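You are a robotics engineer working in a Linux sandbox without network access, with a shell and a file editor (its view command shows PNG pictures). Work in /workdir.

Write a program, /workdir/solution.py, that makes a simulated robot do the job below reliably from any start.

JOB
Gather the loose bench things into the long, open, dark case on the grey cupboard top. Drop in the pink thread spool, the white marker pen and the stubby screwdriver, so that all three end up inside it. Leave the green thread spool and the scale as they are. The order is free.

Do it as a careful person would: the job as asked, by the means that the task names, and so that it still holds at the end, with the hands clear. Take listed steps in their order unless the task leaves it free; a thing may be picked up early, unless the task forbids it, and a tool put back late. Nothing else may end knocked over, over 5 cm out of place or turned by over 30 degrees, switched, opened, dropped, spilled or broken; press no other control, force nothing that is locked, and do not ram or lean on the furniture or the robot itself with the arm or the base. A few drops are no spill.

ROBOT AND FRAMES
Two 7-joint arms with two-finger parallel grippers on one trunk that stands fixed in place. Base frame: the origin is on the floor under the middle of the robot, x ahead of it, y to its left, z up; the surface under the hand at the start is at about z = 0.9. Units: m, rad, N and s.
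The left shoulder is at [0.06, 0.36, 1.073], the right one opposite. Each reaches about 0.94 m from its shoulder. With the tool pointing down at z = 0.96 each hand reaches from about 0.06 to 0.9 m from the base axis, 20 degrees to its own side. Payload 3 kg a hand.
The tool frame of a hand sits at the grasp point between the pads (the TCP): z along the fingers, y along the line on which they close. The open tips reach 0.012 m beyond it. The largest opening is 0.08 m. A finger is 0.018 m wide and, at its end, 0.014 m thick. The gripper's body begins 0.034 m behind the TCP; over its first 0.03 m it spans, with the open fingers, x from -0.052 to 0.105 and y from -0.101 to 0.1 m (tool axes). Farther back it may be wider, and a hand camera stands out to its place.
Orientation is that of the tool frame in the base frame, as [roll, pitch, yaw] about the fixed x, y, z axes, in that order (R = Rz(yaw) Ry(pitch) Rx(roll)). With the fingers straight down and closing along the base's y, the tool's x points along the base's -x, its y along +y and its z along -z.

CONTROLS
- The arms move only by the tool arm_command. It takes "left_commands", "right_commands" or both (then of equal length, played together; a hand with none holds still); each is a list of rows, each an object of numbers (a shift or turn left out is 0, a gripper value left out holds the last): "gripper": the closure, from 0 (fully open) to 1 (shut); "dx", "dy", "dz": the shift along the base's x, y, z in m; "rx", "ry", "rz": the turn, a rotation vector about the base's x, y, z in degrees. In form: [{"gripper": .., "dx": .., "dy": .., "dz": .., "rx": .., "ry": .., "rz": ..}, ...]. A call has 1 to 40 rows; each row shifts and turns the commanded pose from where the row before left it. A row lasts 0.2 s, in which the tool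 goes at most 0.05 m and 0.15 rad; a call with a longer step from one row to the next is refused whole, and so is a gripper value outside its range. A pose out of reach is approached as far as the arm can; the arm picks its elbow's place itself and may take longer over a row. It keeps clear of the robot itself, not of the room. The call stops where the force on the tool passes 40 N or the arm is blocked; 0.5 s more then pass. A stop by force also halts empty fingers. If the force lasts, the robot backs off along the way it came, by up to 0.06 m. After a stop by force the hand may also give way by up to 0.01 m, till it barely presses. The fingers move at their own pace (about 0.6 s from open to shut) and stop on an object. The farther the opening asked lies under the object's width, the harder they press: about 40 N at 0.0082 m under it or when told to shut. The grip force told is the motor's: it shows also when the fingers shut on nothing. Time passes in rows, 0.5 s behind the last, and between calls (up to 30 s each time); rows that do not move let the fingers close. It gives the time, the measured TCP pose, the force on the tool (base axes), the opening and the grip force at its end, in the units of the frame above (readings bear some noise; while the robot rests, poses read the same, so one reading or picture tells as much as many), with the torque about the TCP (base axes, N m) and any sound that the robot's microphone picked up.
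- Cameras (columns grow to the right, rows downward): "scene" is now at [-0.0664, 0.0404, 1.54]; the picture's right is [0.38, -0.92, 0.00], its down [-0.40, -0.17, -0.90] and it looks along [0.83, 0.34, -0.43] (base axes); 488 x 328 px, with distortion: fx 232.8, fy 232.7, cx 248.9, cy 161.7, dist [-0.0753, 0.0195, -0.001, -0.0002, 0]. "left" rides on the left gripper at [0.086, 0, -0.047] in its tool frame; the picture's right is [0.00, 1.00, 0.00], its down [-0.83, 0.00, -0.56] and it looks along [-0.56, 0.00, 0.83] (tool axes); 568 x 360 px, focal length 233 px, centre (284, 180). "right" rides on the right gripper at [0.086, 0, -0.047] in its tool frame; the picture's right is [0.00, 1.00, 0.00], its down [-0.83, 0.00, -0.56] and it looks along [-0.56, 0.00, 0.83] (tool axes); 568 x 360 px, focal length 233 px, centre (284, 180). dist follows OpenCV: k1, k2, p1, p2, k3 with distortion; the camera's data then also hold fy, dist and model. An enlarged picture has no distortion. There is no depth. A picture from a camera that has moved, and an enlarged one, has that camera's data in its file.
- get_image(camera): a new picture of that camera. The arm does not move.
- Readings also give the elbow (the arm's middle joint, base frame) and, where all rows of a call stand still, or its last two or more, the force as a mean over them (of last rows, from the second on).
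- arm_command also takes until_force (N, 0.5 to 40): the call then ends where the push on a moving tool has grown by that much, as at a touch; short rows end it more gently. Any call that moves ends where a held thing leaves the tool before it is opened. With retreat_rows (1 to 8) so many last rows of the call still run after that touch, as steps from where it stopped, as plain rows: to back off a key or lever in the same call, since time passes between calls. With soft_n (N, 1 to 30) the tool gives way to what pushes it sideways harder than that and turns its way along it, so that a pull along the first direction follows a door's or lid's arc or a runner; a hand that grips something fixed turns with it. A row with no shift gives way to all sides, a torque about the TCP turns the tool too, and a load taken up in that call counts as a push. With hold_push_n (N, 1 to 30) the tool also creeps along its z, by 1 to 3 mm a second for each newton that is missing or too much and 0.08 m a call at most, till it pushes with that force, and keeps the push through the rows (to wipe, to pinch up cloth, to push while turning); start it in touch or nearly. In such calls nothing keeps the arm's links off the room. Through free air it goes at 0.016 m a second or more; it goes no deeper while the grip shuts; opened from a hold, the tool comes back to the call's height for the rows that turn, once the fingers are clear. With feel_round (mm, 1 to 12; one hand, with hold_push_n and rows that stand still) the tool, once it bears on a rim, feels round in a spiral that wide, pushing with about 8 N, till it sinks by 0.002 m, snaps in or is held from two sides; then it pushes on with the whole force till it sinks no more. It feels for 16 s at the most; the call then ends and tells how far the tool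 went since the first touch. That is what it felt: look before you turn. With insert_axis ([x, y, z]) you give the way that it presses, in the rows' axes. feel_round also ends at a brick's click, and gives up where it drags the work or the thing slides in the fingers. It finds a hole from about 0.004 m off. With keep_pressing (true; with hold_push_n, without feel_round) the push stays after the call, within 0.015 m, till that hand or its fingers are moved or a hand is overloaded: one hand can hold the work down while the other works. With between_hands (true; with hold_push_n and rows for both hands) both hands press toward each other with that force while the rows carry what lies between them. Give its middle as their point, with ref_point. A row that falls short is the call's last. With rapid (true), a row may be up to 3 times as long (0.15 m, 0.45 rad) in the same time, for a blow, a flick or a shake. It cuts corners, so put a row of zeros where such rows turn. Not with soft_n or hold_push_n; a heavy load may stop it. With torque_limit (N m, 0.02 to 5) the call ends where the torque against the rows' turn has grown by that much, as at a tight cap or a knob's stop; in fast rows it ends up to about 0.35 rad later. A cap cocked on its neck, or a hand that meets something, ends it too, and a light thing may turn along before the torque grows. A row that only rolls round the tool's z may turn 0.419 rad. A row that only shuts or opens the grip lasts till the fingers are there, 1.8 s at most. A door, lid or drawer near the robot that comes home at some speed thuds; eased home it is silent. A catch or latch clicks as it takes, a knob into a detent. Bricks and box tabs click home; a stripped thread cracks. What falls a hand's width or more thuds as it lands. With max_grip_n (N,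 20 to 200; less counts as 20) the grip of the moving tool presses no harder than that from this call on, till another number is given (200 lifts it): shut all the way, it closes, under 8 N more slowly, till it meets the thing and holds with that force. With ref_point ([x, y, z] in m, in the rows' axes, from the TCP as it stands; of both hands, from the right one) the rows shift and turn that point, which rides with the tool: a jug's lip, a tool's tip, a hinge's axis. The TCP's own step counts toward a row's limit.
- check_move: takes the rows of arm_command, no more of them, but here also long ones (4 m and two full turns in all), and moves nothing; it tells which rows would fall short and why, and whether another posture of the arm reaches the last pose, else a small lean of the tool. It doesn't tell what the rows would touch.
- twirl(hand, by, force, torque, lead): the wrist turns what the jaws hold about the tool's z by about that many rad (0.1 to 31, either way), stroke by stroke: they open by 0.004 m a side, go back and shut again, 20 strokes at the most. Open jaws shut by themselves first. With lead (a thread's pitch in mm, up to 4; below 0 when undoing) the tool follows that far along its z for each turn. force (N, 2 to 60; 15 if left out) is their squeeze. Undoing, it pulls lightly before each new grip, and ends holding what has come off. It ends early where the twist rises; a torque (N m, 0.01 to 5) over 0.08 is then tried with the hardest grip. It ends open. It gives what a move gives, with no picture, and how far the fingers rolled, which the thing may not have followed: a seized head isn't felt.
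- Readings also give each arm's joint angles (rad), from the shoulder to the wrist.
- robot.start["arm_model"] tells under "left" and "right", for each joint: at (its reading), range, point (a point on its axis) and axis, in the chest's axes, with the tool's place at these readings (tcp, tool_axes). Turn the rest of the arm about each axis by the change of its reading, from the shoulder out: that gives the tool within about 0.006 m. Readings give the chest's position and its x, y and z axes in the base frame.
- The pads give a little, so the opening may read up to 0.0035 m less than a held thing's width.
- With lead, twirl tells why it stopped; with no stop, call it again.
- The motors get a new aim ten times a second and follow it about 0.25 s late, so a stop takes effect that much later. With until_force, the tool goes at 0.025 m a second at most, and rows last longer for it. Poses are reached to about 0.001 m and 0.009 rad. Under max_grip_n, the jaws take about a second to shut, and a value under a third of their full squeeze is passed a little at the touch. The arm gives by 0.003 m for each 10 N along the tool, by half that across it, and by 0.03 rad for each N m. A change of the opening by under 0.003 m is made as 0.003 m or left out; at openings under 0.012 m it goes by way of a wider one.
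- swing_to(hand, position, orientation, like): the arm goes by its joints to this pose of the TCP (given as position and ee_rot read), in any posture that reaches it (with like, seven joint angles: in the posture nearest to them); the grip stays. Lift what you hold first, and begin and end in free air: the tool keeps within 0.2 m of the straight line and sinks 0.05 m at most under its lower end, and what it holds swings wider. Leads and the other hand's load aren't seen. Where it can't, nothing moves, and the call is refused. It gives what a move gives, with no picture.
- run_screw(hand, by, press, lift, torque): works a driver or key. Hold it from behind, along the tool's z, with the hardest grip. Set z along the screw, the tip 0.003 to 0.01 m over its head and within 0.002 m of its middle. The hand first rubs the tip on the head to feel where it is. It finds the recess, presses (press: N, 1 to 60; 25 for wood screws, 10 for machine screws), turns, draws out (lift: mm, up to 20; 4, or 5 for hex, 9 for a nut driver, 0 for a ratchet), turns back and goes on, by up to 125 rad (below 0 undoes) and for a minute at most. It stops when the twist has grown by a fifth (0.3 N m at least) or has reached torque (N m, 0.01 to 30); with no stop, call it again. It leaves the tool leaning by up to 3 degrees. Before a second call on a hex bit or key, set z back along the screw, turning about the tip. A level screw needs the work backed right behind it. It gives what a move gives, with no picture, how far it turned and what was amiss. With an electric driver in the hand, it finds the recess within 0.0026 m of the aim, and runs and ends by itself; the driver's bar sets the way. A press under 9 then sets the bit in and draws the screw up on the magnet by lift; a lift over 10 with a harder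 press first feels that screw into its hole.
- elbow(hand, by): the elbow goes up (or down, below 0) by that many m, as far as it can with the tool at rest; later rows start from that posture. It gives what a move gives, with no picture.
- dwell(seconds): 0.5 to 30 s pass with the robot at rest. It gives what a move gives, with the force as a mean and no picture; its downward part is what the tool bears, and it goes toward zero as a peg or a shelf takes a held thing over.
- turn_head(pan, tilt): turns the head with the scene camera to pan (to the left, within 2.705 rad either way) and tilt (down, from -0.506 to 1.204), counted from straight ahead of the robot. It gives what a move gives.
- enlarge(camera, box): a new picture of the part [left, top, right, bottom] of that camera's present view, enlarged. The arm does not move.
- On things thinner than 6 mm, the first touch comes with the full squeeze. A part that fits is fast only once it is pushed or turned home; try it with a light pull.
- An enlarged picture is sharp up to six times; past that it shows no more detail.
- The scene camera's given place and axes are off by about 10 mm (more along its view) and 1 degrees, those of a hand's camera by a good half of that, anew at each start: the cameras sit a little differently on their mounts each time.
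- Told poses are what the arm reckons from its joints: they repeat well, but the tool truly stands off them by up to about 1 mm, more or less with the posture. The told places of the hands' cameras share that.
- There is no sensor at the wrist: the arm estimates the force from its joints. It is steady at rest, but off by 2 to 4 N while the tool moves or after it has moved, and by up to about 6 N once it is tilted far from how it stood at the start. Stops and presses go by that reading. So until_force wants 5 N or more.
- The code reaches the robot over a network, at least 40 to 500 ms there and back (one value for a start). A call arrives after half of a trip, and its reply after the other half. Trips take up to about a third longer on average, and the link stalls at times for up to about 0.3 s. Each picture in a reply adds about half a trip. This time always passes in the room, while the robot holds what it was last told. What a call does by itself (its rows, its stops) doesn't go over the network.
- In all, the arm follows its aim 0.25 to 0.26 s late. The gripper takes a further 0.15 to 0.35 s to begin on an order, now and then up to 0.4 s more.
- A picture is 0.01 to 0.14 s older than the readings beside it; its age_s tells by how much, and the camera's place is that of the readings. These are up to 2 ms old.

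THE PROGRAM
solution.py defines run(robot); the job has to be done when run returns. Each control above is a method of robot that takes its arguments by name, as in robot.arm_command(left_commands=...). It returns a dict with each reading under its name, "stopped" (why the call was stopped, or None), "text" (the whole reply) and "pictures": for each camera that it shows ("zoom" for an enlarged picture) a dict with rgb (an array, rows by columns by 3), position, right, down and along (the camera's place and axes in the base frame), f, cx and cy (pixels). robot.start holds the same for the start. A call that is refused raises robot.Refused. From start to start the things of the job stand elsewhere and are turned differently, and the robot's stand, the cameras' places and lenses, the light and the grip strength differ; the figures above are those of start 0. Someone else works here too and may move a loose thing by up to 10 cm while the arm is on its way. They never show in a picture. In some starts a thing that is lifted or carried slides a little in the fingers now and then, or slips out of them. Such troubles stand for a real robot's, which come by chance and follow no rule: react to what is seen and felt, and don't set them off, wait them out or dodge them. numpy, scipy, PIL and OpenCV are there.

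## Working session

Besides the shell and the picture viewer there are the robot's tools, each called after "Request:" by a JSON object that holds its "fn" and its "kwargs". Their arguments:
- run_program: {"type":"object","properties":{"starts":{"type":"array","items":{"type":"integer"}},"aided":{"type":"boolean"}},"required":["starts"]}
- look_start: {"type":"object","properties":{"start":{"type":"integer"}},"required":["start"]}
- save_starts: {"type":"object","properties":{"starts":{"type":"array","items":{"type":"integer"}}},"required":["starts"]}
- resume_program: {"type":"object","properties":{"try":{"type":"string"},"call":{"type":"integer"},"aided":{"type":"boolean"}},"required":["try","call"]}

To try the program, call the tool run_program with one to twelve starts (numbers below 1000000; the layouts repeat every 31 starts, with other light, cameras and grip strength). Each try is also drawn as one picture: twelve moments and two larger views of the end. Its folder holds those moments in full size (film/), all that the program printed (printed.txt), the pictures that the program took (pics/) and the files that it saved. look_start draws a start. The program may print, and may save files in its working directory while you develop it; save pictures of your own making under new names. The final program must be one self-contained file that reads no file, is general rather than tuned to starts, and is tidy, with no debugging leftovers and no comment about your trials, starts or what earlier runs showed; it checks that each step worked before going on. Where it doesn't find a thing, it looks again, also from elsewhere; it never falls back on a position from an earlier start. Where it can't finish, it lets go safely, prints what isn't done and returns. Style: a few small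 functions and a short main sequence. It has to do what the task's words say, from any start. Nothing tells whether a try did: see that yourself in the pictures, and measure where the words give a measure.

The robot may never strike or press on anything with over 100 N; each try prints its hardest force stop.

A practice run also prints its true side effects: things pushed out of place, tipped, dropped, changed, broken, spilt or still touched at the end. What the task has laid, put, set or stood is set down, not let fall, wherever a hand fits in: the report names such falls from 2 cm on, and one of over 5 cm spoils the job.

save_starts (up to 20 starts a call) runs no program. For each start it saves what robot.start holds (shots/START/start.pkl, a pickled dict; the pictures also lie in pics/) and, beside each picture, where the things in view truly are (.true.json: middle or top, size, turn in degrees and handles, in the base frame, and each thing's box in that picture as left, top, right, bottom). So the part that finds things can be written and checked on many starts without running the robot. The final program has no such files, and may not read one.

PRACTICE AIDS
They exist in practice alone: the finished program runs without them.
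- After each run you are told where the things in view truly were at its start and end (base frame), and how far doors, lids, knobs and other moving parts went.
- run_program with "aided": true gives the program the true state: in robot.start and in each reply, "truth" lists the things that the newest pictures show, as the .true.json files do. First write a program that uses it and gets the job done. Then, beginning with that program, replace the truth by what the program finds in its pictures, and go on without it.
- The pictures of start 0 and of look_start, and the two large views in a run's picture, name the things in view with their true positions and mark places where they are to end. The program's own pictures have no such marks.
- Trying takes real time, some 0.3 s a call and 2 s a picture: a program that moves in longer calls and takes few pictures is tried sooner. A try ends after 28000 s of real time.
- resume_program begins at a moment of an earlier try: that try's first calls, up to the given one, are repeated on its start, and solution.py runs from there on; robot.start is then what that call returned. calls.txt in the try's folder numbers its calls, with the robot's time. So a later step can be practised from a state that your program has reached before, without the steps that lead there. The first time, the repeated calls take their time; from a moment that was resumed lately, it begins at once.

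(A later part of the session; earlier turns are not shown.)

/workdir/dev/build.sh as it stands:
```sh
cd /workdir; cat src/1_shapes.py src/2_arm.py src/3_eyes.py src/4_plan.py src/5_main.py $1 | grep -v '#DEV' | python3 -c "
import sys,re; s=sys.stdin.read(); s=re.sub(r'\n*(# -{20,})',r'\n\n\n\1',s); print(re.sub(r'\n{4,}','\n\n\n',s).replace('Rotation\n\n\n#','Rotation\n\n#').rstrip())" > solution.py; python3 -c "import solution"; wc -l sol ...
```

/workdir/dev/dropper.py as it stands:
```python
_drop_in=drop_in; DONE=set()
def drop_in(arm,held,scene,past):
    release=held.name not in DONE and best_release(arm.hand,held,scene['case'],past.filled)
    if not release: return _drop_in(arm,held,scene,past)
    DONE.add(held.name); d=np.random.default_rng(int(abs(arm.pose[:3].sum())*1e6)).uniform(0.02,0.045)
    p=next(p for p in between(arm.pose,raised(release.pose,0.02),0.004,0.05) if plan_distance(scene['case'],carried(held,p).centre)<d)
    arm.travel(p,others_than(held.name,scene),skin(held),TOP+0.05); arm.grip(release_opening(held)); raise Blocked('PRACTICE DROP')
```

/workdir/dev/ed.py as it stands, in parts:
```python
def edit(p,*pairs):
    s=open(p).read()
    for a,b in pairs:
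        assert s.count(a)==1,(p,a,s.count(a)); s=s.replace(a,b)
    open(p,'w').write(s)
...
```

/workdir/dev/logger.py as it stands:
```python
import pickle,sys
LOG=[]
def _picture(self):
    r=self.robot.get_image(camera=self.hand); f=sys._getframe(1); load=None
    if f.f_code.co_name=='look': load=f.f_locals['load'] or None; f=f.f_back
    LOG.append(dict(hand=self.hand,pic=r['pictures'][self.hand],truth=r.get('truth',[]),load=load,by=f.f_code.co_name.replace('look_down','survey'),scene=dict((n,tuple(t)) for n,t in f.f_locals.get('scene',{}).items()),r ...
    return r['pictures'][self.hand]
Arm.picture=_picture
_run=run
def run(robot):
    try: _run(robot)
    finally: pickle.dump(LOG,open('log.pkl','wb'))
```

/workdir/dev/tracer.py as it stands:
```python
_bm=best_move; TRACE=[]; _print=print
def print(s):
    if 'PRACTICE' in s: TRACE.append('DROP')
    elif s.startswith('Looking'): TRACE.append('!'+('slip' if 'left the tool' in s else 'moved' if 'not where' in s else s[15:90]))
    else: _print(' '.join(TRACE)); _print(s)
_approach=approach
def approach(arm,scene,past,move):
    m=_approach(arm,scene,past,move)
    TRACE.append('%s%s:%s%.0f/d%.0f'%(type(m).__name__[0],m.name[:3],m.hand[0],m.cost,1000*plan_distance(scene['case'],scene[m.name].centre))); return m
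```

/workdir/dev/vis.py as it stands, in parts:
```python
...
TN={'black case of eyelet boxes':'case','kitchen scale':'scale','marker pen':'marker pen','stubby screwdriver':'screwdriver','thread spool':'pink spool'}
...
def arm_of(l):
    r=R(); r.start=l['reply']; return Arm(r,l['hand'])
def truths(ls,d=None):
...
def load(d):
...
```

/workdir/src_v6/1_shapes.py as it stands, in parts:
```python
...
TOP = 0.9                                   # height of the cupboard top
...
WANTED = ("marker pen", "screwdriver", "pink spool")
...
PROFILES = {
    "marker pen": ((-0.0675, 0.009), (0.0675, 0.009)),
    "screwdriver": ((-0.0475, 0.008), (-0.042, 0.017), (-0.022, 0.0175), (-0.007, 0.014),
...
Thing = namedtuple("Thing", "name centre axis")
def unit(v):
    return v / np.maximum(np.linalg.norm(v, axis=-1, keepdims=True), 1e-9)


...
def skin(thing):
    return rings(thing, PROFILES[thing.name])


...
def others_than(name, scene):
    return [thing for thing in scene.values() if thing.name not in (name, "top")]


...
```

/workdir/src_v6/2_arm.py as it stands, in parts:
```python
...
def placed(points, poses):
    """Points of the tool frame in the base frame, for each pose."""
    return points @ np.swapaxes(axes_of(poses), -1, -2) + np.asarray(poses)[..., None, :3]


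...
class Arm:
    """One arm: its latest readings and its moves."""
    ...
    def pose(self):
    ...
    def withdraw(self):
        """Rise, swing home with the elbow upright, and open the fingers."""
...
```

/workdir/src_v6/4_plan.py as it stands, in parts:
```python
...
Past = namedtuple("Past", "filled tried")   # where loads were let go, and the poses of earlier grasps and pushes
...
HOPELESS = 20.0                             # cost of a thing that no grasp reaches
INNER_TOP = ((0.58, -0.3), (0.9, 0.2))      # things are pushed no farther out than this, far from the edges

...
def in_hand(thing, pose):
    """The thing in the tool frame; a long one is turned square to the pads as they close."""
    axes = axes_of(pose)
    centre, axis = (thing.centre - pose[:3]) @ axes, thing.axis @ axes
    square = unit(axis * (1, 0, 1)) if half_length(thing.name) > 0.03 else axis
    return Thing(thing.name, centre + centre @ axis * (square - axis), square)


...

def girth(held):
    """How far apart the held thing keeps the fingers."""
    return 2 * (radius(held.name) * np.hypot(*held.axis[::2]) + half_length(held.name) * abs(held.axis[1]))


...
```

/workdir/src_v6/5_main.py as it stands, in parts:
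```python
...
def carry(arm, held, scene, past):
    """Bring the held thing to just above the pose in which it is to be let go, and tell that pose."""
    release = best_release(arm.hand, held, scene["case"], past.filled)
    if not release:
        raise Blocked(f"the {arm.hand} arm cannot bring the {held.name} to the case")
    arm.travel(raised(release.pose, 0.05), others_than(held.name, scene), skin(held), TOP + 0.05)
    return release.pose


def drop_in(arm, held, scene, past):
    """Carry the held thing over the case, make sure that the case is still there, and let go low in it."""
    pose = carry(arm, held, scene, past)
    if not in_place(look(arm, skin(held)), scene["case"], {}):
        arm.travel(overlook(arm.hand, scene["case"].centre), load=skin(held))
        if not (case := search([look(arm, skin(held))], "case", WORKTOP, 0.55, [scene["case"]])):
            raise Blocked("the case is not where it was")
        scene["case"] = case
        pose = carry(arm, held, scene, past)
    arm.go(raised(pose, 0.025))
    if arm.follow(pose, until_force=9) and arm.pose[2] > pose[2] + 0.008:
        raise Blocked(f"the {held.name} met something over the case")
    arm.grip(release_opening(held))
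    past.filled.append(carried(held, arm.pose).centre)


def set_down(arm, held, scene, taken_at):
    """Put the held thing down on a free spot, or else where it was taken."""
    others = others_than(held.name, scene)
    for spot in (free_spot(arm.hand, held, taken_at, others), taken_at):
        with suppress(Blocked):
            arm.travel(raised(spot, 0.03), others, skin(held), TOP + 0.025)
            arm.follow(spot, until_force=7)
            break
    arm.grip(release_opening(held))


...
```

```bash
cd /workdir/dev; python3 - <<'E'
from vis import *
L=pickle.load(open('/workdir/runs/029_start45/log.pkl','rb'))
L=[l for l in L if l['by']!='calibrate']
for t in L[91]['truth']: print(t)
import cv2
cv2.imwrite('a.png',np.hstack([L[i]['pic']['rgb'][...,::-1] for i in (90,91)]))
E
```

```text
{'name': 'thread spool', 'centre': [0.744, -0.774, 0.114], 'size': [0.028, 0.028, 0.043], 'yaw': 30.0, 'tilt': 90, 'foot_top_z': [0.096, 0.132]}
{'name': 'black case of eyelet boxes', 'centre': [0.968, 0.075, 0.943], 'size': [0.31, 0.105, 0.086], 'yaw': 104.0, 'tilt': 0, 'foot_top_z': [0.9, 0.986]}
{'name': 'marker pen', 'centre': [0.906, -0.006, 1.042], 'size': [0.135, 0.02, 0.018], 'yaw': -118.0, 'tilt': 74, 'foot_top_z': [0.998, 1.086]}
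{'name': 'stubby screwdriver', 'centre': [0.952, 0.11, 0.92], 'size': [0.095, 0.036, 0.033], 'yaw': -84.0, 'tilt': 22, 'foot_top_z': [0.898, 0.943], 'handles': [[0.95, 0.136, 0.92]]}
{'name': 'thread spool', 'centre': [0.94, -0.2, 0.921], 'size': [0.028, 0.028, 0.043], 'yaw': 0.0, 'tilt': 0, 'foot_top_z': [0.9, 0.943]}
{'name': 'kitchen scale', 'centre': [0.67, -0.28, 0.909], 'size': [0.17, 0.22, 0.018], 'yaw': -90.0, 'tilt': 0, 'foot_top_z': [0.9, 0.918]}
```

View /workdir/dev/a.png

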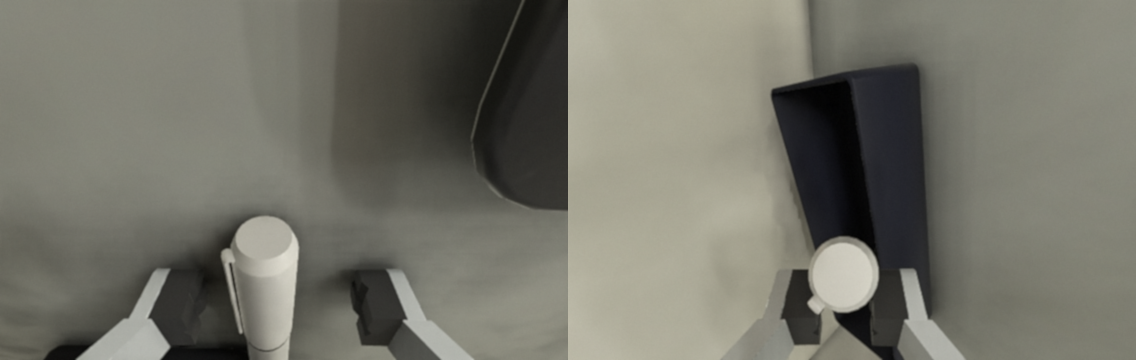

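```bash
cd /workdir/dev; cat > t_sag.py <<'E'
from vis import *
rows=[]
for d in sorted(glob.glob('/workdir/runs/*')):
    if not os.path.exists(d+'/log.pkl'): continue
    try: L=pickle.load(open(d+'/log.pkl','rb'))
    except Exception as e: continue
    if not isinstance(L,list) or not L or 'by' not in L[0]: continue
    for i,l in enumerate(L):
        if l['by']=='drop_in' and L[i-1]['by']=='pick_up' and l.get('load') is not None and l['truth']:
            a=arm_of(l); ld=l['load']; ld=ld[0] if isinstance(ld,tuple) else ld
            n={24:None,84:'screwdriver'}.get(len(ld))
            if n is None: n='marker pen' if np.linalg.norm(ld[:12].mean(0)-ld[12:].mean(0))>0.1 else 'pink spool'
            T=truths([l])
            if n not in T: continue
            t=[t for t in l['truth'] if TN.get(t['name'])==n and np.linalg.norm(t['centre']-a.pose[:3])<0.15]
            if not t: continue
            t=t[0]; P=placed(ld,a.pose); c=(ld[:12].mean(0)+ld[-12:].mean(0))/2
            rows.append((n,d[-11:],np.linalg.norm(c)*1000,(t['foot_top_z'][0]-P[:,2].min())*1000,(t['foot_top_z'][1]-P[:,2].max())*1000,a.width))
for n in WANTED:
    R_=[r for r in rows if r[0]==n]; print(n,len(R_),np.percentile([r[3] for r in R_],[10,25,50,75,90]))
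    for r in sorted(R_,key=lambda r:r[3])[:8]: print('   ',r[1],'off %.0f foot %.0f top %.0f w %.4f'%r[2:])
E
python3 t_sag.py
```

```text
marker pen 88 [-5.8 -4.1 -2.9 -1.7 -1. ]
    029_start45 off 35 foot -58 top 7 w 0.0163
    /024_start5 off 39 foot -21 top 6 w 0.0158
    011_start60 off 54 foot -15 top 6 w 0.0194
    010_start60 off 52 foot -8 top 4 w 0.0192
    010_start55 off 5 foot -7 top 4 w 0.0159
    008_start44 off 5 foot -7 top 3 w 0.0157
    025_start32 off 5 foot -6 top 1 w 0.0158
    010_start51 off 35 foot -6 top 5 w 0.0156
screwdriver 84 [-12.3 -10.2  -8.5  -5.2  -2.7]
    025_start33 off 26 foot -26 top 5 w 0.0351
    /007_start4 off 26 foot -18 top 7 w 0.0337
    029_start43 off 26 foot -14 top 7 w 0.0352
    007_start17 off 26 foot -14 top 7 w 0.0351
    008_start34 off 25 foot -14 top 7 w 0.0349
    008_start37 off 26 foot -13 top 6 w 0.0351
    011_start64 off 26 foot -13 top 21 w 0.0338
    008_start40 off 26 foot -12 top 7 w 0.0350
pink spool 84 [-6.  -3.6 -2.2 -0.9 -0. ]
    029_start44 off 3 foot -11 top -6 w 0.0162
    010_start60 off 13 foot -9 top -7 w 0.0268
    /007_start4 off 4 foot -7 top -6 w 0.0160
    010_start51 off 1 foot -7 top -0 w 0.0152
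    025_start34 off 1 foot -7 top 4 w 0.0155
    23_start121 off 4 foot -7 top 2 w 0.0464
    008_start36 off 4 foot -6 top -7 w 0.0161
    013_start89 off 3 foot -6 top -6 w 0.0161
```

```bash
cd /workdir/dev; cat ed.py; cat why.py | head -40; cat /workdir/runs/029_start53/printed.txt; python3 - <<'E'
from vis import *
np.set_printoptions(precision=3,suppress=True,linewidth=200)
d='/workdir/runs/029_start53'
L,M=load(d)
k=0
for i,l in enumerate(L):
    if l['by']=='approach':
        T=truths([l],d); a=arm_of(l)
        if 'marker pen' in T: print(i,l['hand'],a.pose,T['marker pen'].centre,T['marker pen'].axis,T['case'].centre if 'case' in T else None,T['case'].axis if 'case' in T else None)
E
```

```text
def edit(p,*pairs):
    s=open(p).read()
    for a,b in pairs:
        assert s.count(a)==1,(p,a,s.count(a)); s=s.replace(a,b)
    open(p,'w').write(s)
def between(p,a,b,new):
    s=open(p).read(); i=s.index(a); j=s.index(b,i); open(p,'w').write(s[:i]+new+s[j:])
from wall import *
Ls=layouts()
for a in sys.argv[1:]:
    s,k=map(int,a.split(',')); n=WANTED[k]; S=Ls[s]; thing=against(S,n,np.random.default_rng(s*3+k)); others=others_than(n,S); c=S['case']
    out=np.cross(UP,c.axis); out*=np.sign(out@(thing.centre-c.centre))
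    print(s,n,thing.centre*100,'case heading %.0f'%np.degrees(np.arctan2(c.axis[1],c.axis[0])),'axis in (along,out)',np.array([thing.axis@c.axis,thing.axis@out]))
    present=awkwardness(thing,others)
    for (point,way,turn) in pushes(thing):
        row=[]
        for reach in (0.025,0.05,0.075):
            course = [pushed(thing, point, step * way, step * turn) for step in np.linspace(0, reach, 4)]
            gaps = [clearance(rings(t, PROFILES[t.name] + ((0.0, 0.0),)), others) for t in course]
            outside = [np.abs(np.clip(t.centre[:2], *INNER_TOP) - t.centre[:2]).sum() for t in course]
            if min(gaps[1:]) <= min(gaps[0] - 0.002, 0.012): row.append('gap%.0f'%(1000*(min(gaps[1:])-gaps[0]))); continue
            if outside[-1] >= outside[0] + 0.01: row.append('out'); continue
            st=[best_stroke(h,thing,others,point,reach*way,[]) for h in SIDE]
            row.append('%.1f:%s'%(awkwardness(course[-1],others)-present,'/'.join('%.0f'%x.cost if x else '-' for x in st)))
        if any(':' in r for r in row): print('   pt dist %.0f'%(1000*plan_distance(c,point)),'way',np.array([way@c.axis,way@out]),*row)
Gmar:l4/d278 DROP Gpin:l3/d306 DROP Gscr:l4/d228 DROP Gscr:l4/d128 Gpin:l5/d141 Rmar:l23/d25 Rmar:l26/d17 Rmar:l26/d25 Rmar:l29/d16 Rmar:l29/d24 Rmar:l32/d11 Rmar:l31/d20 Rmar:l34/d20 Rmar:l34/d27 Rmar:l36/d20 Rmar:l35/d22 Rmar:l37/d19 Rmar:l38/d21 Rmar:l40/d20 Rmar:l41/d22 Rmar:l42/d19 Rmar:l44/d18 Rmar:l44/d21 Rmar:l47/d19
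Not done: not seen in the case: marker pen.
3 left [ 0.605  0.05   1.023  0.107  0.025 -1.325] [0.613 0.052 0.909] [-0.242  0.97   0.   ] [0.942 0.086 0.943] [0. 1. 0.]
9 left [ 0.562  0.176  1.024 -0.001 -0.005 -0.353] [0.846 0.16  0.908] [ 0.259 -0.966  0.   ] [0.942 0.086 0.943] [0. 1. 0.]
20 left [ 0.679  0.241  1.024 -0.002 -0.006  0.955] [0.872 0.166 0.91 ] [ 0.139 -0.99   0.   ] [0.942 0.086 0.943] [0. 1. 0.]
31 left [ 0.755  0.209  1.023 -0.002  0.    -1.95 ] [0.881 0.162 0.909] [-0.035 -0.999  0.   ] [0.942 0.086 0.943] [0. 1. 0.]
37 left [ 0.746  0.152  1.023  0.001  0.005 -0.421] [0.881 0.162 0.909] [-0.035 -0.999  0.   ] [0.943 0.086 0.943] [0. 1. 0.]
43 left [ 0.856  0.162  1.03  -0.012 -0.576 -3.169] [0.881 0.162 0.909] [-0.035 -0.999  0.   ] [0.943 0.086 0.943] [0. 1. 0.]
47 left [ 0.858  0.164  1.031 -0.009 -0.452 -0.027] [0.881 0.162 0.909] [-0.035 -0.999  0.   ] [0.943 0.086 0.943] [0. 1. 0.]
51 left [ 0.856  0.162  1.031 -0.012 -0.574 -3.164] [0.881 0.162 0.909] [-0.035 -0.999  0.   ] [0.943 0.086 0.943] [0. 1. 0.]
55 left [ 0.853  0.162  1.03  -0.009 -0.452 -0.02 ] [0.881 0.162 0.909] [-0.035 -0.999  0.   ] [0.943 0.086 0.943] [0. 1. 0.]
59 left [ 0.86   0.162  1.03  -0.009 -0.572 -3.171] [0.881 0.162 0.909] [-0.035 -0.999  0.   ] [0.943 0.086 0.943] [0. 1. 0.]
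63 left [ 0.853  0.161  1.031 -0.006 -0.45  -0.022] [0.881 0.162 0.909] [-0.035 -0.999  0.   ] [0.943 0.086 0.943] [0. 1. 0.]
64 left [ 0.863  0.161  1.026 -0.021 -0.779 -3.169] [0.881 0.162 0.909] [-0.035 -0.999  0.   ] [0.943 0.086 0.943] [0. 1. 0.]
68 left [ 0.852  0.165  1.031 -0.004 -0.455 -0.006] [0.873 0.162 0.91 ] [-0.035 -0.999  0.   ] [0.943 0.086 0.943] [0. 1. 0.]
72 left [ 0.853  0.162  1.03  -0.009 -0.448 -0.012] [0.873 0.162 0.91 ] [-0.035 -0.999  0.   ] [0.943 0.086 0.943] [0. 1. 0.]
76 left [ 0.855  0.161  1.03  -0.008 -0.45  -3.156] [0.873 0.162 0.91 ] [-0.035 -0.999  0.   ] [0.943 0.086 0.943] [0. 1. 0.]
80 left [ 0.853  0.162  1.031 -0.014 -0.452 -0.027] [0.873 0.162 0.91 ] [-0.035 -0.999  0.   ] [0.943 0.086 0.943] [0. 1. 0.]
81 left [ 0.856  0.161  1.026 -0.018 -0.787 -3.163] [0.873 0.162 0.91 ] [-0.035 -0.999  0.   ] [0.943 0.086 0.943] [0. 1. 0.]
85 left [ 0.838  0.16   1.033  0.011 -0.45   0.016] [0.866 0.162 0.91 ] [-0.035 -0.999  0.   ] [0.943 0.086 0.943] [0. 1. 0.]
89 left [ 0.831  0.16   1.028  0.021 -0.784 -3.109] [0.866 0.162 0.91 ] [-0.035 -0.999  0.   ] [0.943 0.086 0.943] [0. 1. 0.]
93 left [ 0.836  0.161  1.032  0.012 -0.456  0.028] [0.866 0.162 0.91 ] [-0.035 -0.999  0.   ] [0.943 0.086 0.943] [0. 1. 0.]
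97 left [ 0.847  0.07   1.025  0.004 -0.775 -3.142] [0.866 0.162 0.91 ] [-0.035 -0.999  0.   ] [0.943 0.086 0.943] [0. 1. 0.]
98 left [ 0.847  0.159  1.031  0.004 -0.45  -3.116] [0.866 0.162 0.91 ] [-0.035 -0.999  0.   ] [0.943 0.086 0.943] [0. 1. 0.]
102 left [ 0.831  0.16   1.027  0.016 -0.784 -3.117] [0.866 0.162 0.91 ] [-0.035 -0.999  0.   ] [0.943 0.086 0.943] [0. 1. 0.]
103 left [ 0.845  0.16   1.03   0.011 -0.459  0.023] [0.866 0.162 0.91 ] [-0.035 -0.999  0.   ] [0.943 0.086 0.943] [0. 1. 0.]
107 left [ 0.83   0.162  1.028  0.015 -0.78  -3.124] [0.866 0.162 0.91 ] [-0.035 -0.999  0.   ] [0.943 0.086 0.943] [0. 1. 0.]
111 left [ 0.83   0.162  1.027  0.024 -0.789 -3.107] [0.866 0.162 0.91 ] [-0.035 -0.999  0.   ] [0.943 0.086 0.943] [0. 1. 0.]
115 left [ 0.836  0.161  1.033  0.014 -0.45   0.031] [0.866 0.162 0.91 ] [-0.035 -0.999  0.   ] [0.943 0.086 0.943] [0. 1. 0.]
119 left [ 0.83   0.161  1.028  0.017 -0.783 -3.12 ] [0.866 0.162 0.91 ] [-0.035 -0.999  0.   ] [0.943 0.086 0.943] [0. 1. 0.]
```

```bash
cd /workdir/dev; python3 - <<'E'
from ed import *
edit('/workdir/src/4_plan.py',
("INNER_TOP = ((0.58, -0.3), (0.9, 0.2))      # things","INNER_TOP = ((0.58, -0.3), (0.9, 0.26))     # things"),
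('''def girth(held):''','''def swept(held):
    """The points that the held thing may reach as it sags between the fingers, the more if held off its middle."""
    sag = 0.2 + 10 * np.linalg.norm(held.centre)
    return np.concatenate([Rotation.from_rotvec([0, angle, 0]).apply(skin(held)) for angle in (-sag, 0, sag)])


def girth(held):'''))
edit('/workdir/src/5_main.py',
("others_than(held.name, scene), skin(held), TOP + 0.05)","others_than(held.name, scene), swept(held), TOP + 0.035)"),
("load=skin(held))","load=swept(held))"),
("others, skin(held), TOP + 0.025)","others, swept(held), TOP + 0.02)"))
edit('/workdir/src/1_shapes.py',
('''"marker pen": ((-0.0675, 0.009), (0.0675, 0.009)),''','''"marker pen": ((-0.0675, 0.009), (-0.0225, 0.009), (0.0225, 0.009), (0.0675, 0.009)),'''))
E
grep -n "PROFILES\[" /workdir/src/*.py; cat both.sh; cat wall.py
```

```text
/workdir/src/1_shapes.py:47:    return max(r for _, r in PROFILES[name])
/workdir/src/1_shapes.py:51:    return BOXES[name][0] / 2 if name in BOXES else PROFILES[name][-1][0]
/workdir/src/1_shapes.py:78:    return rings(thing, PROFILES[thing.name])
/workdir/src/1_shapes.py:91:    places, radii = zip(*PROFILES[thing.name])
/workdir/src/3_eyes.py:14:HANDLE = PROFILES["screwdriver"][:5]
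/workdir/src/4_plan.py:132:    places, radii = np.array(PROFILES[held.name]).T
/workdir/src/4_plan.py:216:    places, radii = zip(*PROFILES[thing.name])
/workdir/src/4_plan.py:264:        gaps = [clearance(rings(t, PROFILES[t.name] + ((0.0, 0.0),)), others) for t in course]
cd /workdir/dev; s=$1; shift; (python3 $s 0 "$@" > /tmp/p1.txt 2>&1 & python3 $s 1 "$@" > /tmp/p2.txt 2>&1; wait); cat /tmp/p1.txt /tmp/p2.txt
from vis import *
import collections
def layouts():
    if not os.path.exists('/tmp/layouts.pkl'):
        D={}
        for d in RUNS:
            s=int(d.split('start')[1])%31
            if s in D: continue
            L=pickle.load(open(d+'/log.pkl','rb')); T={**truths(L[:6]),**fixed_of(d)}
            if {'case','scale','green spool'}<=set(T): D[s]={n:tuple(T[n]) for n in('case','scale','green spool')}
        pickle.dump(D,open('/tmp/layouts.pkl','wb'))
    return {s:{n:Thing(*t) for n,t in S.items()} for s,S in sorted(pickle.load(open('/tmp/layouts.pkl','rb')).items())}
def against(S,n,rng):
    c=S['case']
    while 1:
        p=np.array([rng.uniform(.53,.8),rng.uniform(-.2,.3),0.]); g=c.centre+c.axis*rng.uniform(-.13,.13); way=unit((g-p)*(1,1,0))
        a=turned(way,np.pi/2+rng.normal(0,.6)+np.pi*rng.integers(2)); t=Thing(n,np.r_[p[:2],TOP+radius(n)],a); gap=rng.uniform(0,.012)
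        pts=lambda t:rings(t,PROFILES[n]+((0,0),)+tuple((s*half_length(n),radius(n)*(n!='screwdriver')) for s in(-.6,-.3,.3,.6)))
        if min(plan_distance(o,pts(t)).min() for o in S.values())<0.03: continue
        while plan_distance(c,pts(t)).min()>gap: t=t._replace(centre=t.centre+0.001*way)
        if min(plan_distance(o,pts(t)).min() for o in S.values())>-0.001 and t.centre[1]<.32: return t
def solve(S,n):
    S=dict(S); steps=[]; past=Past([],[])
    for _ in range(8):
        m=best_move(SIDE,[n],S,past)
        if not m: return steps+['STUCK']
        if isinstance(m,Nudge): S[n]=best_nudge.out; past.tried.append(m.pose); steps.append('n%.0f/%.0f'%(m.cost,np.linalg.norm(m.shift)*1000)); continue
        if isinstance(m,Roll): S[n]=S[n]._replace(centre=S[n].centre+0.012*unit(m.shift[:3]*(1,1,0))); past.tried.append(m.pose); steps.append('r%.0f'%m.cost); continue
        held=in_hand(S[n],m.pose)
        if best_release(m.hand,held,S['case'],[]): return steps+['%.1f'%m.cost]
        S[n]=carried(held,free_spot(m.hand,held,m.pose,others_than(n,S))); steps.append('relay')
    return steps+['LOOP']
if __name__=='__main__':
  C=collections.Counter(); t0=time.time()
  for s,S in list(layouts().items())[int(sys.argv[1])::2]:
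    for k,n in enumerate(WANTED):
        if len(sys.argv)>3 and sys.argv[3] not in n: continue
        t=against(S,n,np.random.default_rng(s*3+k+1000*int(sys.argv[2]))); st=solve({**S,n:t},n); C[n,st[-1] if st[-1].isupper() else 'ok%d'%(len(st)-1)]+=1
        if st[-1].isupper() or len(st)>2: print(s,n,'dist %.0f'%(1000*plan_distance(S['case'],t.centre)),'angle %.0f'%np.degrees(np.arccos(abs(t.axis@S['case'].axis))),'along %.0f'%(1000*(t.centre-S['case'].centre)@S['case'].axis),t.centre[:2]*100,*st,flush=True)
  print(sorted(C.items()),'%.0fs'%(time.time()-t0))
```

```bash
cd /workdir; cat > dev/exp4.py <<'E'
def run(robot):
    np.set_printoptions(precision=3,suppress=True,linewidth=200)
    arm=Arm(robot,'right')
    scene={'case':Thing('case',np.array([0.9012,0.0596,0.943]),unit(np.array([0.0834,0.9965,0])))}
    pen=Thing('marker pen',np.array([0.8188,-0.1178,0.909]),unit(np.array([0.0538,0.9986,0])))
    held=in_hand(pen,arm.pose)
    try:
        drop_in(arm,held,scene,Past([],[]))
    except Blocked as e: print(e)
    print(arm.pose)
    arm.withdraw()
E
sh dev/build.sh dev/exp4.py; awk '{print}' runs/029_start53/calls.txt | sed -n 140,185p | tr '\n' ';'
```

```text
1164 solution.py
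140 537.3 s get_image;141 537.7 s get_image;142 546.5 s arm_command;143 546.7 s get_image;144 548.0 s arm_command;145 552.7 s swing_to;146 565.3 s arm_command;147 565.5 s get_image;148 567.9 s arm_command;149 569.2 s arm_command;150 570.3 s arm_command;151 570.5 s get_image;152 573.5 s arm_command;153 574.9 s arm_command;154 578.9 s arm_command;155 579.1 s get_image;156 580.3 s arm_command;157 581.2 s arm_command;158 582.8 s arm_command;159 584.3 s arm_command;160 586.4 s arm_command;161 589.5 s swing_to;162 590.8 s arm_command;163 591.0 s get_image;164 591.4 s get_image;165 600.0 s arm_command;166 600.2 s get_image;167 601.5 s arm_command;168 606.2 s swing_to;169 620.1 s arm_command;170 620.3 s get_image;171 622.5 s arm_command;172 623.6 s arm_command;173 625.9 s arm_command;174 630.0 s arm_command;175 632.3 s arm_command;176 633.2 s arm_command;177 637.3 s swing_to;178 638.8 s arm_command;179 639.0 s get_image;180 639.4 s get_image;181 648.5 s arm_command;182 648.8 s get_image;183 650.1 s arm_command;184 654.8 s swing_to;185 667.2 s arm_command;
```

Request:
{"fn": "resume_program", "kwargs": {"try": "029_start45", "call": 368, "aided": true}}

```text
start 45: the program ran to its end; ended at 1547 s after 8 calls; force stops 0; side effects: none; picture: runs/031_start45/film.png
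truly, at the start (base frame, m): thread spool middle [0.878, -0.195, 0.921], turned 120.0 degrees; black case of eyelet boxes middle [0.9, 0.059, 0.943], turned 85.0 degrees; marker pen middle [0.536, -0.094, 0.909], turned -128.0 degrees; stubby screwdriver middle [0.717, 0.2, 0.916], turned 93.0 degrees; kitchen scale tare button middle [0.584, -0.335, 0.919], slid to -0.0 (shut 0.0, open 0.002); kitchen scale middle [0.67, -0.28, 0.909], turned -90.0 degrees
truly, at the end (base frame, m): thread spool middle [0.744, -0.774, 0.114], turned 30.0 degrees; black case of eyelet boxes middle [0.9, 0.059, 0.943], turned 85.0 degrees; marker pen middle [0.887, -0.007, 0.914], turned -87.0 degrees
truly, parts that move: kitchen scale tare button slides from 0 (shut) to 2 (open) mm: -0 at the start, -0 to -0 on the way, -0 at the end
[ 0.88  -0.034  1.02  -0.045 -0.738  1.566]
```

```bash
cd /workdir; sh dev/build.sh "dev/tracer.py dev/logger.py"
```

```text
1174 solution.py
```

Request:
{"fn": "resume_program", "kwargs": {"try": "029_start53", "call": 162, "aided": true}}

```text
start 53: the program ran to its end; ended at 721 s after 52 calls; force stops 0; side effects: none; picture: runs/032_start53/film.png
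truly, at the start (base frame, m): thread spool middle [0.569, 0.175, 0.921], turned -118.0 degrees; black case of eyelet boxes middle [0.942, 0.086, 0.943], turned 90.0 degrees; marker pen middle [0.613, 0.052, 0.909], turned 104.0 degrees; stubby screwdriver middle [0.663, 0.222, 0.916], turned -121.0 degrees; kitchen scale middle [0.67, -0.28, 0.909], turned -90.0 degrees; kitchen scale tare button middle [0.584, -0.335, 0.919], slid to -0.0 (shut 0.0, open 0.002); thread spool middle [0.86, -0.154, 0.921], turned 0.0 degrees
truly, at the end (base frame, m): thread spool middle [0.941, 0.202, 0.925], turned 111.0 degrees; black case of eyelet boxes middle [0.943, 0.086, 0.943], turned 90.0 degrees; marker pen middle [0.912, 0.138, 0.913], turned -87.0 degrees; stubby screwdriver middle [0.963, 0.128, 0.92], turned -105.0 degrees
truly, parts that move: kitchen scale tare button slides from 0 (shut) to 2 (open) mm: -0 at the start, -0 to -0 on the way, -0 at the end; packing cupboard door turns from 0 (shut) to 108 (open) degrees: 0 at the start, 0 to 0 on the way, 0 at the end
Nmar:l13/d11 Gmar:l13/d14
All three things are in the case.
```

```bash
cd /workdir/dev; sh both.sh wall.py 0 | tail -30; cd /workdir; cp -r src src_v7; sh dev/build.sh "dev/tracer.py dev/dropper.py dev/logger.py"
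```

```text
2 marker pen dist 32 angle 17 along -16 [85.7  5.6] r24 r24 r24 n-2/62 8.7
6 marker pen dist 25 angle 8 along 23 [79.7 16.2] r24 r25 n2/122 8.5
6 screwdriver dist 28 angle 4 along -22 [82.7 19.6] r21 r23 r24 r25 n-6/62 4.8
8 screwdriver dist 57 angle 86 along -42 [89.6 -1.6] STUCK
10 screwdriver dist 40 angle 24 along 137 [84.4 -8.5] r22 n5/37 n6/62 6.7
12 screwdriver dist 30 angle 27 along -15 [83.9 11.2] r22 r22 r23 n-0/37 11.8
18 marker pen dist 51 angle 36 along -62 [87.1  0.8] r23 n6/62 6.4
18 screwdriver dist 32 angle 8 along 62 [86.  13.3] r21 n4/87 n6/62 4.5
20 marker pen dist 35 angle 16 along 72 [84.2 25.1] r22 n14/162 n1/62 3.5
22 screwdriver dist 30 angle 32 along -107 [85.9 -2.1] r22 r22 16.7
24 marker pen dist 28 angle 9 along -29 [84.3 14.6] r23 r23 r22 n-6/62 4.2
26 screwdriver dist 31 angle 27 along -15 [88.3  6.8] STUCK
30 screwdriver dist 29 angle 19 along 23 [86.8 27.1] r21 r23 r24 n4/37 13.3
[(('marker pen', 'ok0'), 8), (('marker pen', 'ok1'), 3), (('marker pen', 'ok2'), 1), (('marker pen', 'ok3'), 2), (('marker pen', 'ok4'), 2), (('pink spool', 'ok0'), 15), (('pink spool', 'ok1'), 1), (('screwdriver', 'STUCK'), 2), (('screwdriver', 'ok0'), 5), (('screwdriver', 'ok1'), 3), (('screwdriver', 'ok2'), 1), (('screwdriver', 'ok3'), 2), (('screwdriver', 'ok4'), 2), (('screwdriver', 'ok5'), 1)] 131s
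1 marker pen dist 13 angle 0 along -25 [89.6 12. ] n18/162 n16/122 relay 4.8
7 pink spool dist 32 angle 24 along 26 [87.5 -0.9] STUCK
11 screwdriver dist 50 angle 43 along -17 [84.7 18.6] r21 r23 n4/62 4.2
13 screwdriver dist 36 angle 29 along -14 [87.4  8. ] r24 r26 r24 STUCK
21 marker pen dist 49 angle 37 along 7 [86.3 15.4] r23 r22 r24 11.8
21 screwdriver dist 43 angle 33 along 102 [77.1 12.8] r21 r23 n-8/62 3.5
23 screwdriver dist 30 angle 79 along 185 [71.6 15.3] r21 n1/62 6.0
25 screwdriver dist 22 angle 2 along 22 [81.8  0.7] r22 r24 r25 r26 n-2/62 6.1
29 marker pen dist 39 angle 25 along -36 [71.4 16.2] r22 r22 n-8/62 2.2
29 screwdriver dist 44 angle 47 along -10 [71.7 18.8] r21 r21 n-8/62 3.2
[(('marker pen', 'ok0'), 8), (('marker pen', 'ok1'), 4), (('marker pen', 'ok3'), 3), (('pink spool', 'STUCK'), 1), (('pink spool', 'ok0'), 14), (('screwdriver', 'STUCK'), 1), (('screwdriver', 'ok0'), 6), (('screwdriver', 'ok1'), 3), (('screwdriver', 'ok2'), 1), (('screwdriver', 'ok3'), 3), (('screwdriver', 'ok5'), 1)] 128s
1181 solution.py
```

Request:
{"fn": "run_program", "kwargs": {"starts": [46,47,48,50,52,54,56,57,58,59], "aided": true}}

```text
start 46: the program ran to its end; ended at 687 s after 193 calls; force stops 0; side effects: none; picture: runs/033_start46/film.png
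truly, at the start (base frame, m): thread spool middle [0.527, 0.19, 0.921], turned -44.0 degrees; black case of eyelet boxes middle [0.924, 0.189, 0.943], turned 29.0 degrees; marker pen middle [0.65, -0.078, 0.909], turned 59.0 degrees; stubby screwdriver middle [0.537, 0.074, 0.916], turned 99.0 degrees; kitchen scale middle [0.67, -0.28, 0.909], turned -90.0 degrees; kitchen scale tare button middle [0.584, -0.335, 0.919], slid to -0.0 (shut 0.0, open 0.002)
truly, at the end (base frame, m): thread spool middle [0.92, 0.195, 0.918], turned 75.0 degrees; black case of eyelet boxes middle [0.924, 0.189, 0.943], turned 29.0 degrees; marker pen middle [0.875, 0.207, 0.912], turned -149.0 degrees; stubby screwdriver middle [0.852, 0.157, 0.918], turned 66.0 degrees
truly, parts that move: kitchen scale tare button slides from 0 (shut) to 2 (open) mm: -0 at the start, -0 to -0 on the way, -0 at the end; packing cupboard door turns from 0 (shut) to 108 (open) degrees: 0 at the start, 0 to 0 on the way, 0 at the end
Gmar:l3/d215 DROP Gpin:l2/d191 DROP Gscr:l3/d236 DROP Gscr:l4/d98 Gpin:l4/d75 Gmar:l11/d30
All three things are in the case.

start 47: the program ran to its end; ended at 795 s after 212 calls; force stops 0; side effects: none; picture: runs/033_start47/film.png
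truly, at the start (base frame, m): thread spool middle [0.658, 0.0, 0.921], turned -38.0 degrees; black case of eyelet boxes middle [0.923, 0.125, 0.943], turned 0.0 degrees; marker pen middle [0.871, -0.119, 0.909], turned 179.0 degrees; stubby screwdriver middle [0.626, 0.164, 0.916], turned 58.0 degrees; kitchen scale tare button middle [0.584, -0.285, 0.919], slid to -0.0 (shut 0.0, open 0.002); kitchen scale middle [0.67, -0.23, 0.909], turned -90.0 degrees
truly, at the end (base frame, m): thread spool middle [0.969, 0.156, 0.918], turned -82.0 degrees; black case of eyelet boxes middle [0.923, 0.125, 0.943], turned 0.0 degrees; marker pen middle [0.869, 0.042, 0.908], turned 173.0 degrees; stubby screwdriver middle [0.825, 0.126, 0.913], turned -169.0 degrees
truly, parts that move: kitchen scale tare button slides from 0 (shut) to 2 (open) mm: -0 at the start, -0 to -0 on the way, -0 at the end; packing cupboard door turns from 0 (shut) to 108 (open) degrees: 0 at the start, 0 to 0 on the way, 0 at the end
Gpin:l2/d110 !moved Gpin:l2/d158 DROP Gscr:l3/d143 DROP Gmar:r7/d194 DROP Gscr:l9/d131 Gpin:l9/d75
Not done: not seen in the case: marker pen.

start 48: the program ran to its end; ended at 707 s after 187 calls; force stops 0; side effects: none; picture: runs/033_start48/film.png
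truly, at the start (base frame, m): thread spool middle [0.737, -0.04, 0.921], turned 92.0 degrees; black case of eyelet boxes middle [0.935, 0.13, 0.943], turned 24.0 degrees; marker pen middle [0.663, -0.161, 0.909], turned 7.0 degrees; stubby screwdriver middle [0.577, -0.077, 0.916], turned 99.0 degrees; kitchen scale tare button middle [0.584, -0.335, 0.919], slid to -0.0 (shut 0.0, open 0.002); kitchen scale middle [0.67, -0.28, 0.909], turned -90.0 degrees; thread spool middle [0.912, -0.2, 0.921], turned 0.0 degrees
truly, at the end (base frame, m): thread spool middle [0.935, -0.062, 0.914], turned 0.0 degrees; black case of eyelet boxes middle [0.935, 0.13, 0.943], turned 24.0 degrees; marker pen middle [0.89, 0.102, 0.913], turned 46.0 degrees; stubby screwdriver middle [0.862, 0.128, 0.92], turned 33.0 degrees
truly, parts that move: kitchen scale tare button slides from 0 (shut) to 2 (open) mm: -0 at the start, -0 to -0 on the way, -0 at the end; packing cupboard door turns from 0 (shut) to 108 (open) degrees: 0 at the start, 0 to 0 on the way, 0 at the end
Gpin:l3/d98 DROP Gscr:l3/d257 DROP Gmar:l10/d215 DROP Gmar:l6/d15 Nscr:l-8/d45 Gscr:l4/d65
Not done: not seen in the case: pink spool.

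start 50: the program ran to its end; ended at 908 s after 259 calls; force stops 0; side effects: none; picture: runs/033_start50/film.png
truly, at the start (base frame, m): thread spool middle [0.556, -0.01, 0.921], turned -19.0 degrees; black case of eyelet boxes middle [0.919, 0.089, 0.943], turned 90.0 degrees; marker pen middle [0.784, 0.046, 0.909], turned 85.0 degrees; stubby screwdriver middle [0.641, 0.059, 0.916], turned 22.0 degrees; kitchen scale tare button middle [0.584, -0.335, 0.919], slid to -0.0 (shut 0.0, open 0.002); kitchen scale middle [0.67, -0.28, 0.909], turned -90.0 degrees
truly, at the end (base frame, m): thread spool middle [0.925, 0.082, 0.918], turned 38.0 degrees; black case of eyelet boxes middle [0.921, 0.089, 0.943], turned 90.0 degrees; marker pen middle [0.886, 0.02, 0.913], turned 93.0 degrees; stubby screwdriver middle [0.94, 0.104, 0.918], turned -80.0 degrees
truly, parts that move: kitchen scale tare button slides from 0 (shut) to 2 (open) mm: -0 at the start, -0 to -0 on the way, -0 at the end; packing cupboard door turns from 0 (shut) to 108 (open) degrees: 0 at the start, 0 to 0 on the way, 0 at the end
Gpin:l3/d310 DROP Gscr:l4/d225 !slip Gscr:l4/d215 !slip Gscr:l5/d215 Gpin:l10/d54 Nmar:l-9/d86 Gmar:l5/d164 DROP Nmar:l12/d27 Nmar:r8/d23 Gmar:r9/d43
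All three things are in the case.

start 52: the program ran to its end; ended at 973 s after 291 calls; force stops 0; side effects: none; picture: runs/033_start52/film.png
truly, at the start (base frame, m): thread spool middle [0.834, -0.165, 0.921], turned 160.0 degrees; black case of eyelet boxes middle [0.891, 0.056, 0.943], turned -168.0 degrees; marker pen middle [0.798, 0.225, 0.909], turned 12.0 degrees; stubby screwdriver middle [0.636, -0.026, 0.916], turned -123.0 degrees; kitchen scale tare button middle [0.584, -0.335, 0.919], slid to -0.0 (shut 0.0, open 0.002); kitchen scale middle [0.67, -0.28, 0.909], turned -90.0 degrees
truly, at the end (base frame, m): thread spool middle [0.831, 0.077, 0.925], turned 90.0 degrees; black case of eyelet boxes middle [0.891, 0.056, 0.943], turned -168.0 degrees; marker pen middle [0.846, 0.047, 0.913], turned 173.0 degrees; stubby screwdriver middle [0.891, 0.08, 0.92], turned 2.0 degrees
truly, parts that move: kitchen scale tare button slides from 0 (shut) to 2 (open) mm: -0 at the start, -0 to -0 on the way, -0 at the end; packing cupboard door turns from 0 (shut) to 108 (open) degrees: 0 at the start, 0 to 0 on the way, 0 at the end
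Gmar:l3/d133 DROP Gscr:l3/d112 DROP Gpin:r3/d151 DROP Gscr:l6/d61 Gpin:r6/d186 Rmar:l22/d35 Rmar:l23/d39 Rmar:l25/d38 Rmar:l26/d47 Rmar:l25/d56 Nmar:l-4/d68 Gmar:l5/d115
All three things are in the case.

start 54: the program ran to its end; ended at 935 s after 270 calls; force stops 0; side effects: none; picture: runs/033_start54/film.png
truly, at the start (base frame, m): thread spool middle [0.812, -0.059, 0.921], turned -160.0 degrees; black case of eyelet boxes middle [0.901, 0.136, 0.943], turned 170.0 degrees; marker pen middle [0.616, -0.123, 0.909], turned 173.0 degrees; stubby screwdriver middle [0.667, 0.22, 0.916], turned -97.0 degrees; kitchen scale tare button middle [0.584, -0.335, 0.919], slid to -0.0 (shut 0.0, open 0.002); kitchen scale middle [0.67, -0.28, 0.909], turned -90.0 degrees
truly, at the end (base frame, m): thread spool middle [0.915, 0.153, 0.918], turned 20.0 degrees; black case of eyelet boxes middle [0.901, 0.136, 0.943], turned 170.0 degrees; marker pen middle [0.924, 0.093, 0.913], turned 167.0 degrees; stubby screwdriver middle [0.885, 0.147, 0.928], turned -10.0 degrees
truly, parts that move: kitchen scale tare button slides from 0 (shut) to 2 (open) mm: -0 at the start, -0 to -0 on the way, -0 at the end; packing cupboard door turns from 0 (shut) to 108 (open) degrees: 0 at the start, 0 to 0 on the way, 0 at the end
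Gmar:l3/d257 !moved Gmar:l3/d255 DROP Gpin:l3/d157 !slip Gpin:l2/d100 !slip Gpin:l2/d121 Gscr:l5/d91 !slip Gscr:l4/d86 Rmar:r25/d21 Gmar:l15/d28
All three things are in the case.

start 56: the program ran to its end; ended at 979 s after 284 calls; force stops 0; side effects: none; picture: runs/033_start56/film.png
truly, at the start (base frame, m): thread spool middle [0.554, -0.128, 0.921], turned -148.0 degrees; black case of eyelet boxes middle [0.877, -0.043, 0.943], turned -147.0 degrees; marker pen middle [0.619, -0.074, 0.909], turned 69.0 degrees; stubby screwdriver middle [0.598, 0.155, 0.916], turned -44.0 degrees; kitchen scale tare button middle [0.584, -0.335, 0.919], slid to -0.0 (shut 0.0, open 0.002); kitchen scale middle [0.67, -0.28, 0.909], turned -90.0 degrees
truly, at the end (base frame, m): thread spool middle [0.896, -0.043, 0.925], turned -178.0 degrees; black case of eyelet boxes middle [0.879, -0.045, 0.943], turned -146.0 degrees; marker pen middle [0.831, -0.057, 0.914], turned -157.0 degrees; stubby screwdriver middle [0.835, -0.084, 0.921], turned 32.0 degrees
truly, parts that move: kitchen scale tare button slides from 0 (shut) to 2 (open) mm: -0 at the start, -0 to -0 on the way, -0 at the end; packing cupboard door turns from 0 (shut) to 108 (open) degrees: 0 at the start, 0 to 0 on the way, 0 at the end
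Gpin:r2/d171 DROP Gscr:l4/d263 DROP Gmar:r5/d81 DROP Gmar:r4/d108 Gpin:r5/d25 !moved Gpin:r6/d22 Rscr:l21/d18 Nscr:l-3/d41 Rscr:l21/d43 Nscr:l-5/d55 Gscr:r4/d47
All three things are in the case.

start 57: the program ran to its end; ended at 556 s after 183 calls; force stops 0; side effects: none; picture: runs/033_start57/film.png
truly, at the start (base frame, m): thread spool middle [0.695, 0.053, 0.921], turned 104.0 degrees; black case of eyelet boxes middle [0.903, 0.151, 0.943], turned 156.0 degrees; marker pen middle [0.562, 0.017, 0.909], turned -45.0 degrees; stubby screwdriver middle [0.653, 0.239, 0.916], turned -134.0 degrees; kitchen scale middle [0.67, -0.28, 0.909], turned -90.0 degrees; kitchen scale tare button middle [0.584, -0.335, 0.919], slid to -0.0 (shut 0.0, open 0.002)
truly, at the end (base frame, m): thread spool middle [0.792, 0.226, 0.918], turned -35.0 degrees; black case of eyelet boxes middle [0.904, 0.15, 0.943], turned 156.0 degrees; marker pen middle [0.912, 0.189, 0.913], turned -24.0 degrees; stubby screwdriver middle [0.948, 0.116, 0.913], turned -45.0 degrees
truly, parts that move: kitchen scale tare button slides from 0 (shut) to 2 (open) mm: -0 at the start, -0 to -0 on the way, -0 at the end; packing cupboard door turns from 0 (shut) to 108 (open) degrees: 0 at the start, 0 to 0 on the way, 0 at the end
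Gmar:l3/d209 DROP Gpin:l2/d120 DROP Gpin:l2/d186 Gscr:l6/d110 DROP Nmar:l6/d32 Gmar:l7/d33 Gscr:l14/d18
All three things are in the case.

start 58: the program ran to its end; ended at 889 s after 256 calls; force stops 0; side effects: none; picture: runs/033_start58/film.png
truly, at the start (base frame, m): thread spool middle [0.599, 0.083, 0.921], turned 107.0 degrees; black case of eyelet boxes middle [0.818, 0.185, 0.943], turned 72.0 degrees; marker pen middle [0.67, 0.09, 0.909], turned 99.0 degrees; stubby screwdriver middle [0.547, -0.061, 0.916], turned -65.0 degrees; kitchen scale middle [0.67, -0.28, 0.909], turned -90.0 degrees; kitchen scale tare button middle [0.584, -0.335, 0.919], slid to -0.0 (shut 0.0, open 0.002); thread spool middle [0.81, -0.2, 0.921], turned 0.0 degrees
truly, at the end (base frame, m): thread spool middle [0.8, 0.085, 0.918], turned 20.0 degrees; black case of eyelet boxes middle [0.818, 0.185, 0.943], turned 73.0 degrees; marker pen middle [0.799, 0.18, 0.914], turned 64.0 degrees; stubby screwdriver middle [0.827, 0.278, 0.92], turned 54.0 degrees
truly, parts that move: kitchen scale tare button slides from 0 (shut) to 2 (open) mm: -0 at the start, -0 to -0 on the way, -0 at the end; packing cupboard door turns from 0 (shut) to 108 (open) degrees: 0 at the start, 0 to 0 on the way, 0 at the end
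Gpin:l2/d124 DROP Gscr:l3/d163 DROP Gmar:l3/d120 DROP Gmar:l3/d82 Gscr:l4/d49 !slip Rscr:r21/d35 Nscr:r-8/d57 Gscr:l3/d99 Gpin:r13/d18
All three things are in the case.

start 59: the program ran to its end; ended at 995 s after 264 calls; force stops 0; side effects: none; picture: runs/033_start59/film.png
truly, at the start (base frame, m): thread spool middle [0.865, -0.218, 0.921], turned -98.0 degrees; black case of eyelet boxes middle [0.803, 0.095, 0.943], turned 170.0 degrees; marker pen middle [0.625, -0.046, 0.909], turned 158.0 degrees; stubby screwdriver middle [0.623, 0.254, 0.916], turned 158.0 degrees; kitchen scale tare button middle [0.584, -0.285, 0.919], slid to -0.0 (shut 0.0, open 0.002); kitchen scale middle [0.67, -0.23, 0.909], turned -90.0 degrees
truly, at the end (base frame, m): thread spool middle [0.763, 0.095, 0.918], turned 162.0 degrees; black case of eyelet boxes middle [0.803, 0.095, 0.943], turned 170.0 degrees; marker pen middle [0.857, 0.123, 0.912], turned 172.0 degrees; stubby screwdriver middle [0.839, 0.06, 0.921], turned -11.0 degrees
truly, parts that move: kitchen scale tare button slides from 0 (shut) to 2 (open) mm: -0 at the start, -0 to -0 on the way, -0 at the end; packing cupboard door turns from 0 (shut) to 108 (open) degrees: 0 at the start, 0 to 0 on the way, 0 at the end
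Gmar:l2/d122 DROP Gpin:r2/d249 !moved Gpin:r2/d342 DROP Gscr:l3/d77 DROP Gscr:l3/d170 Gpin:r3/d119 Nmar:r-5/d47 Gmar:l5/d37 !slip Gmar:l5/d64
All three things are in the case.
```

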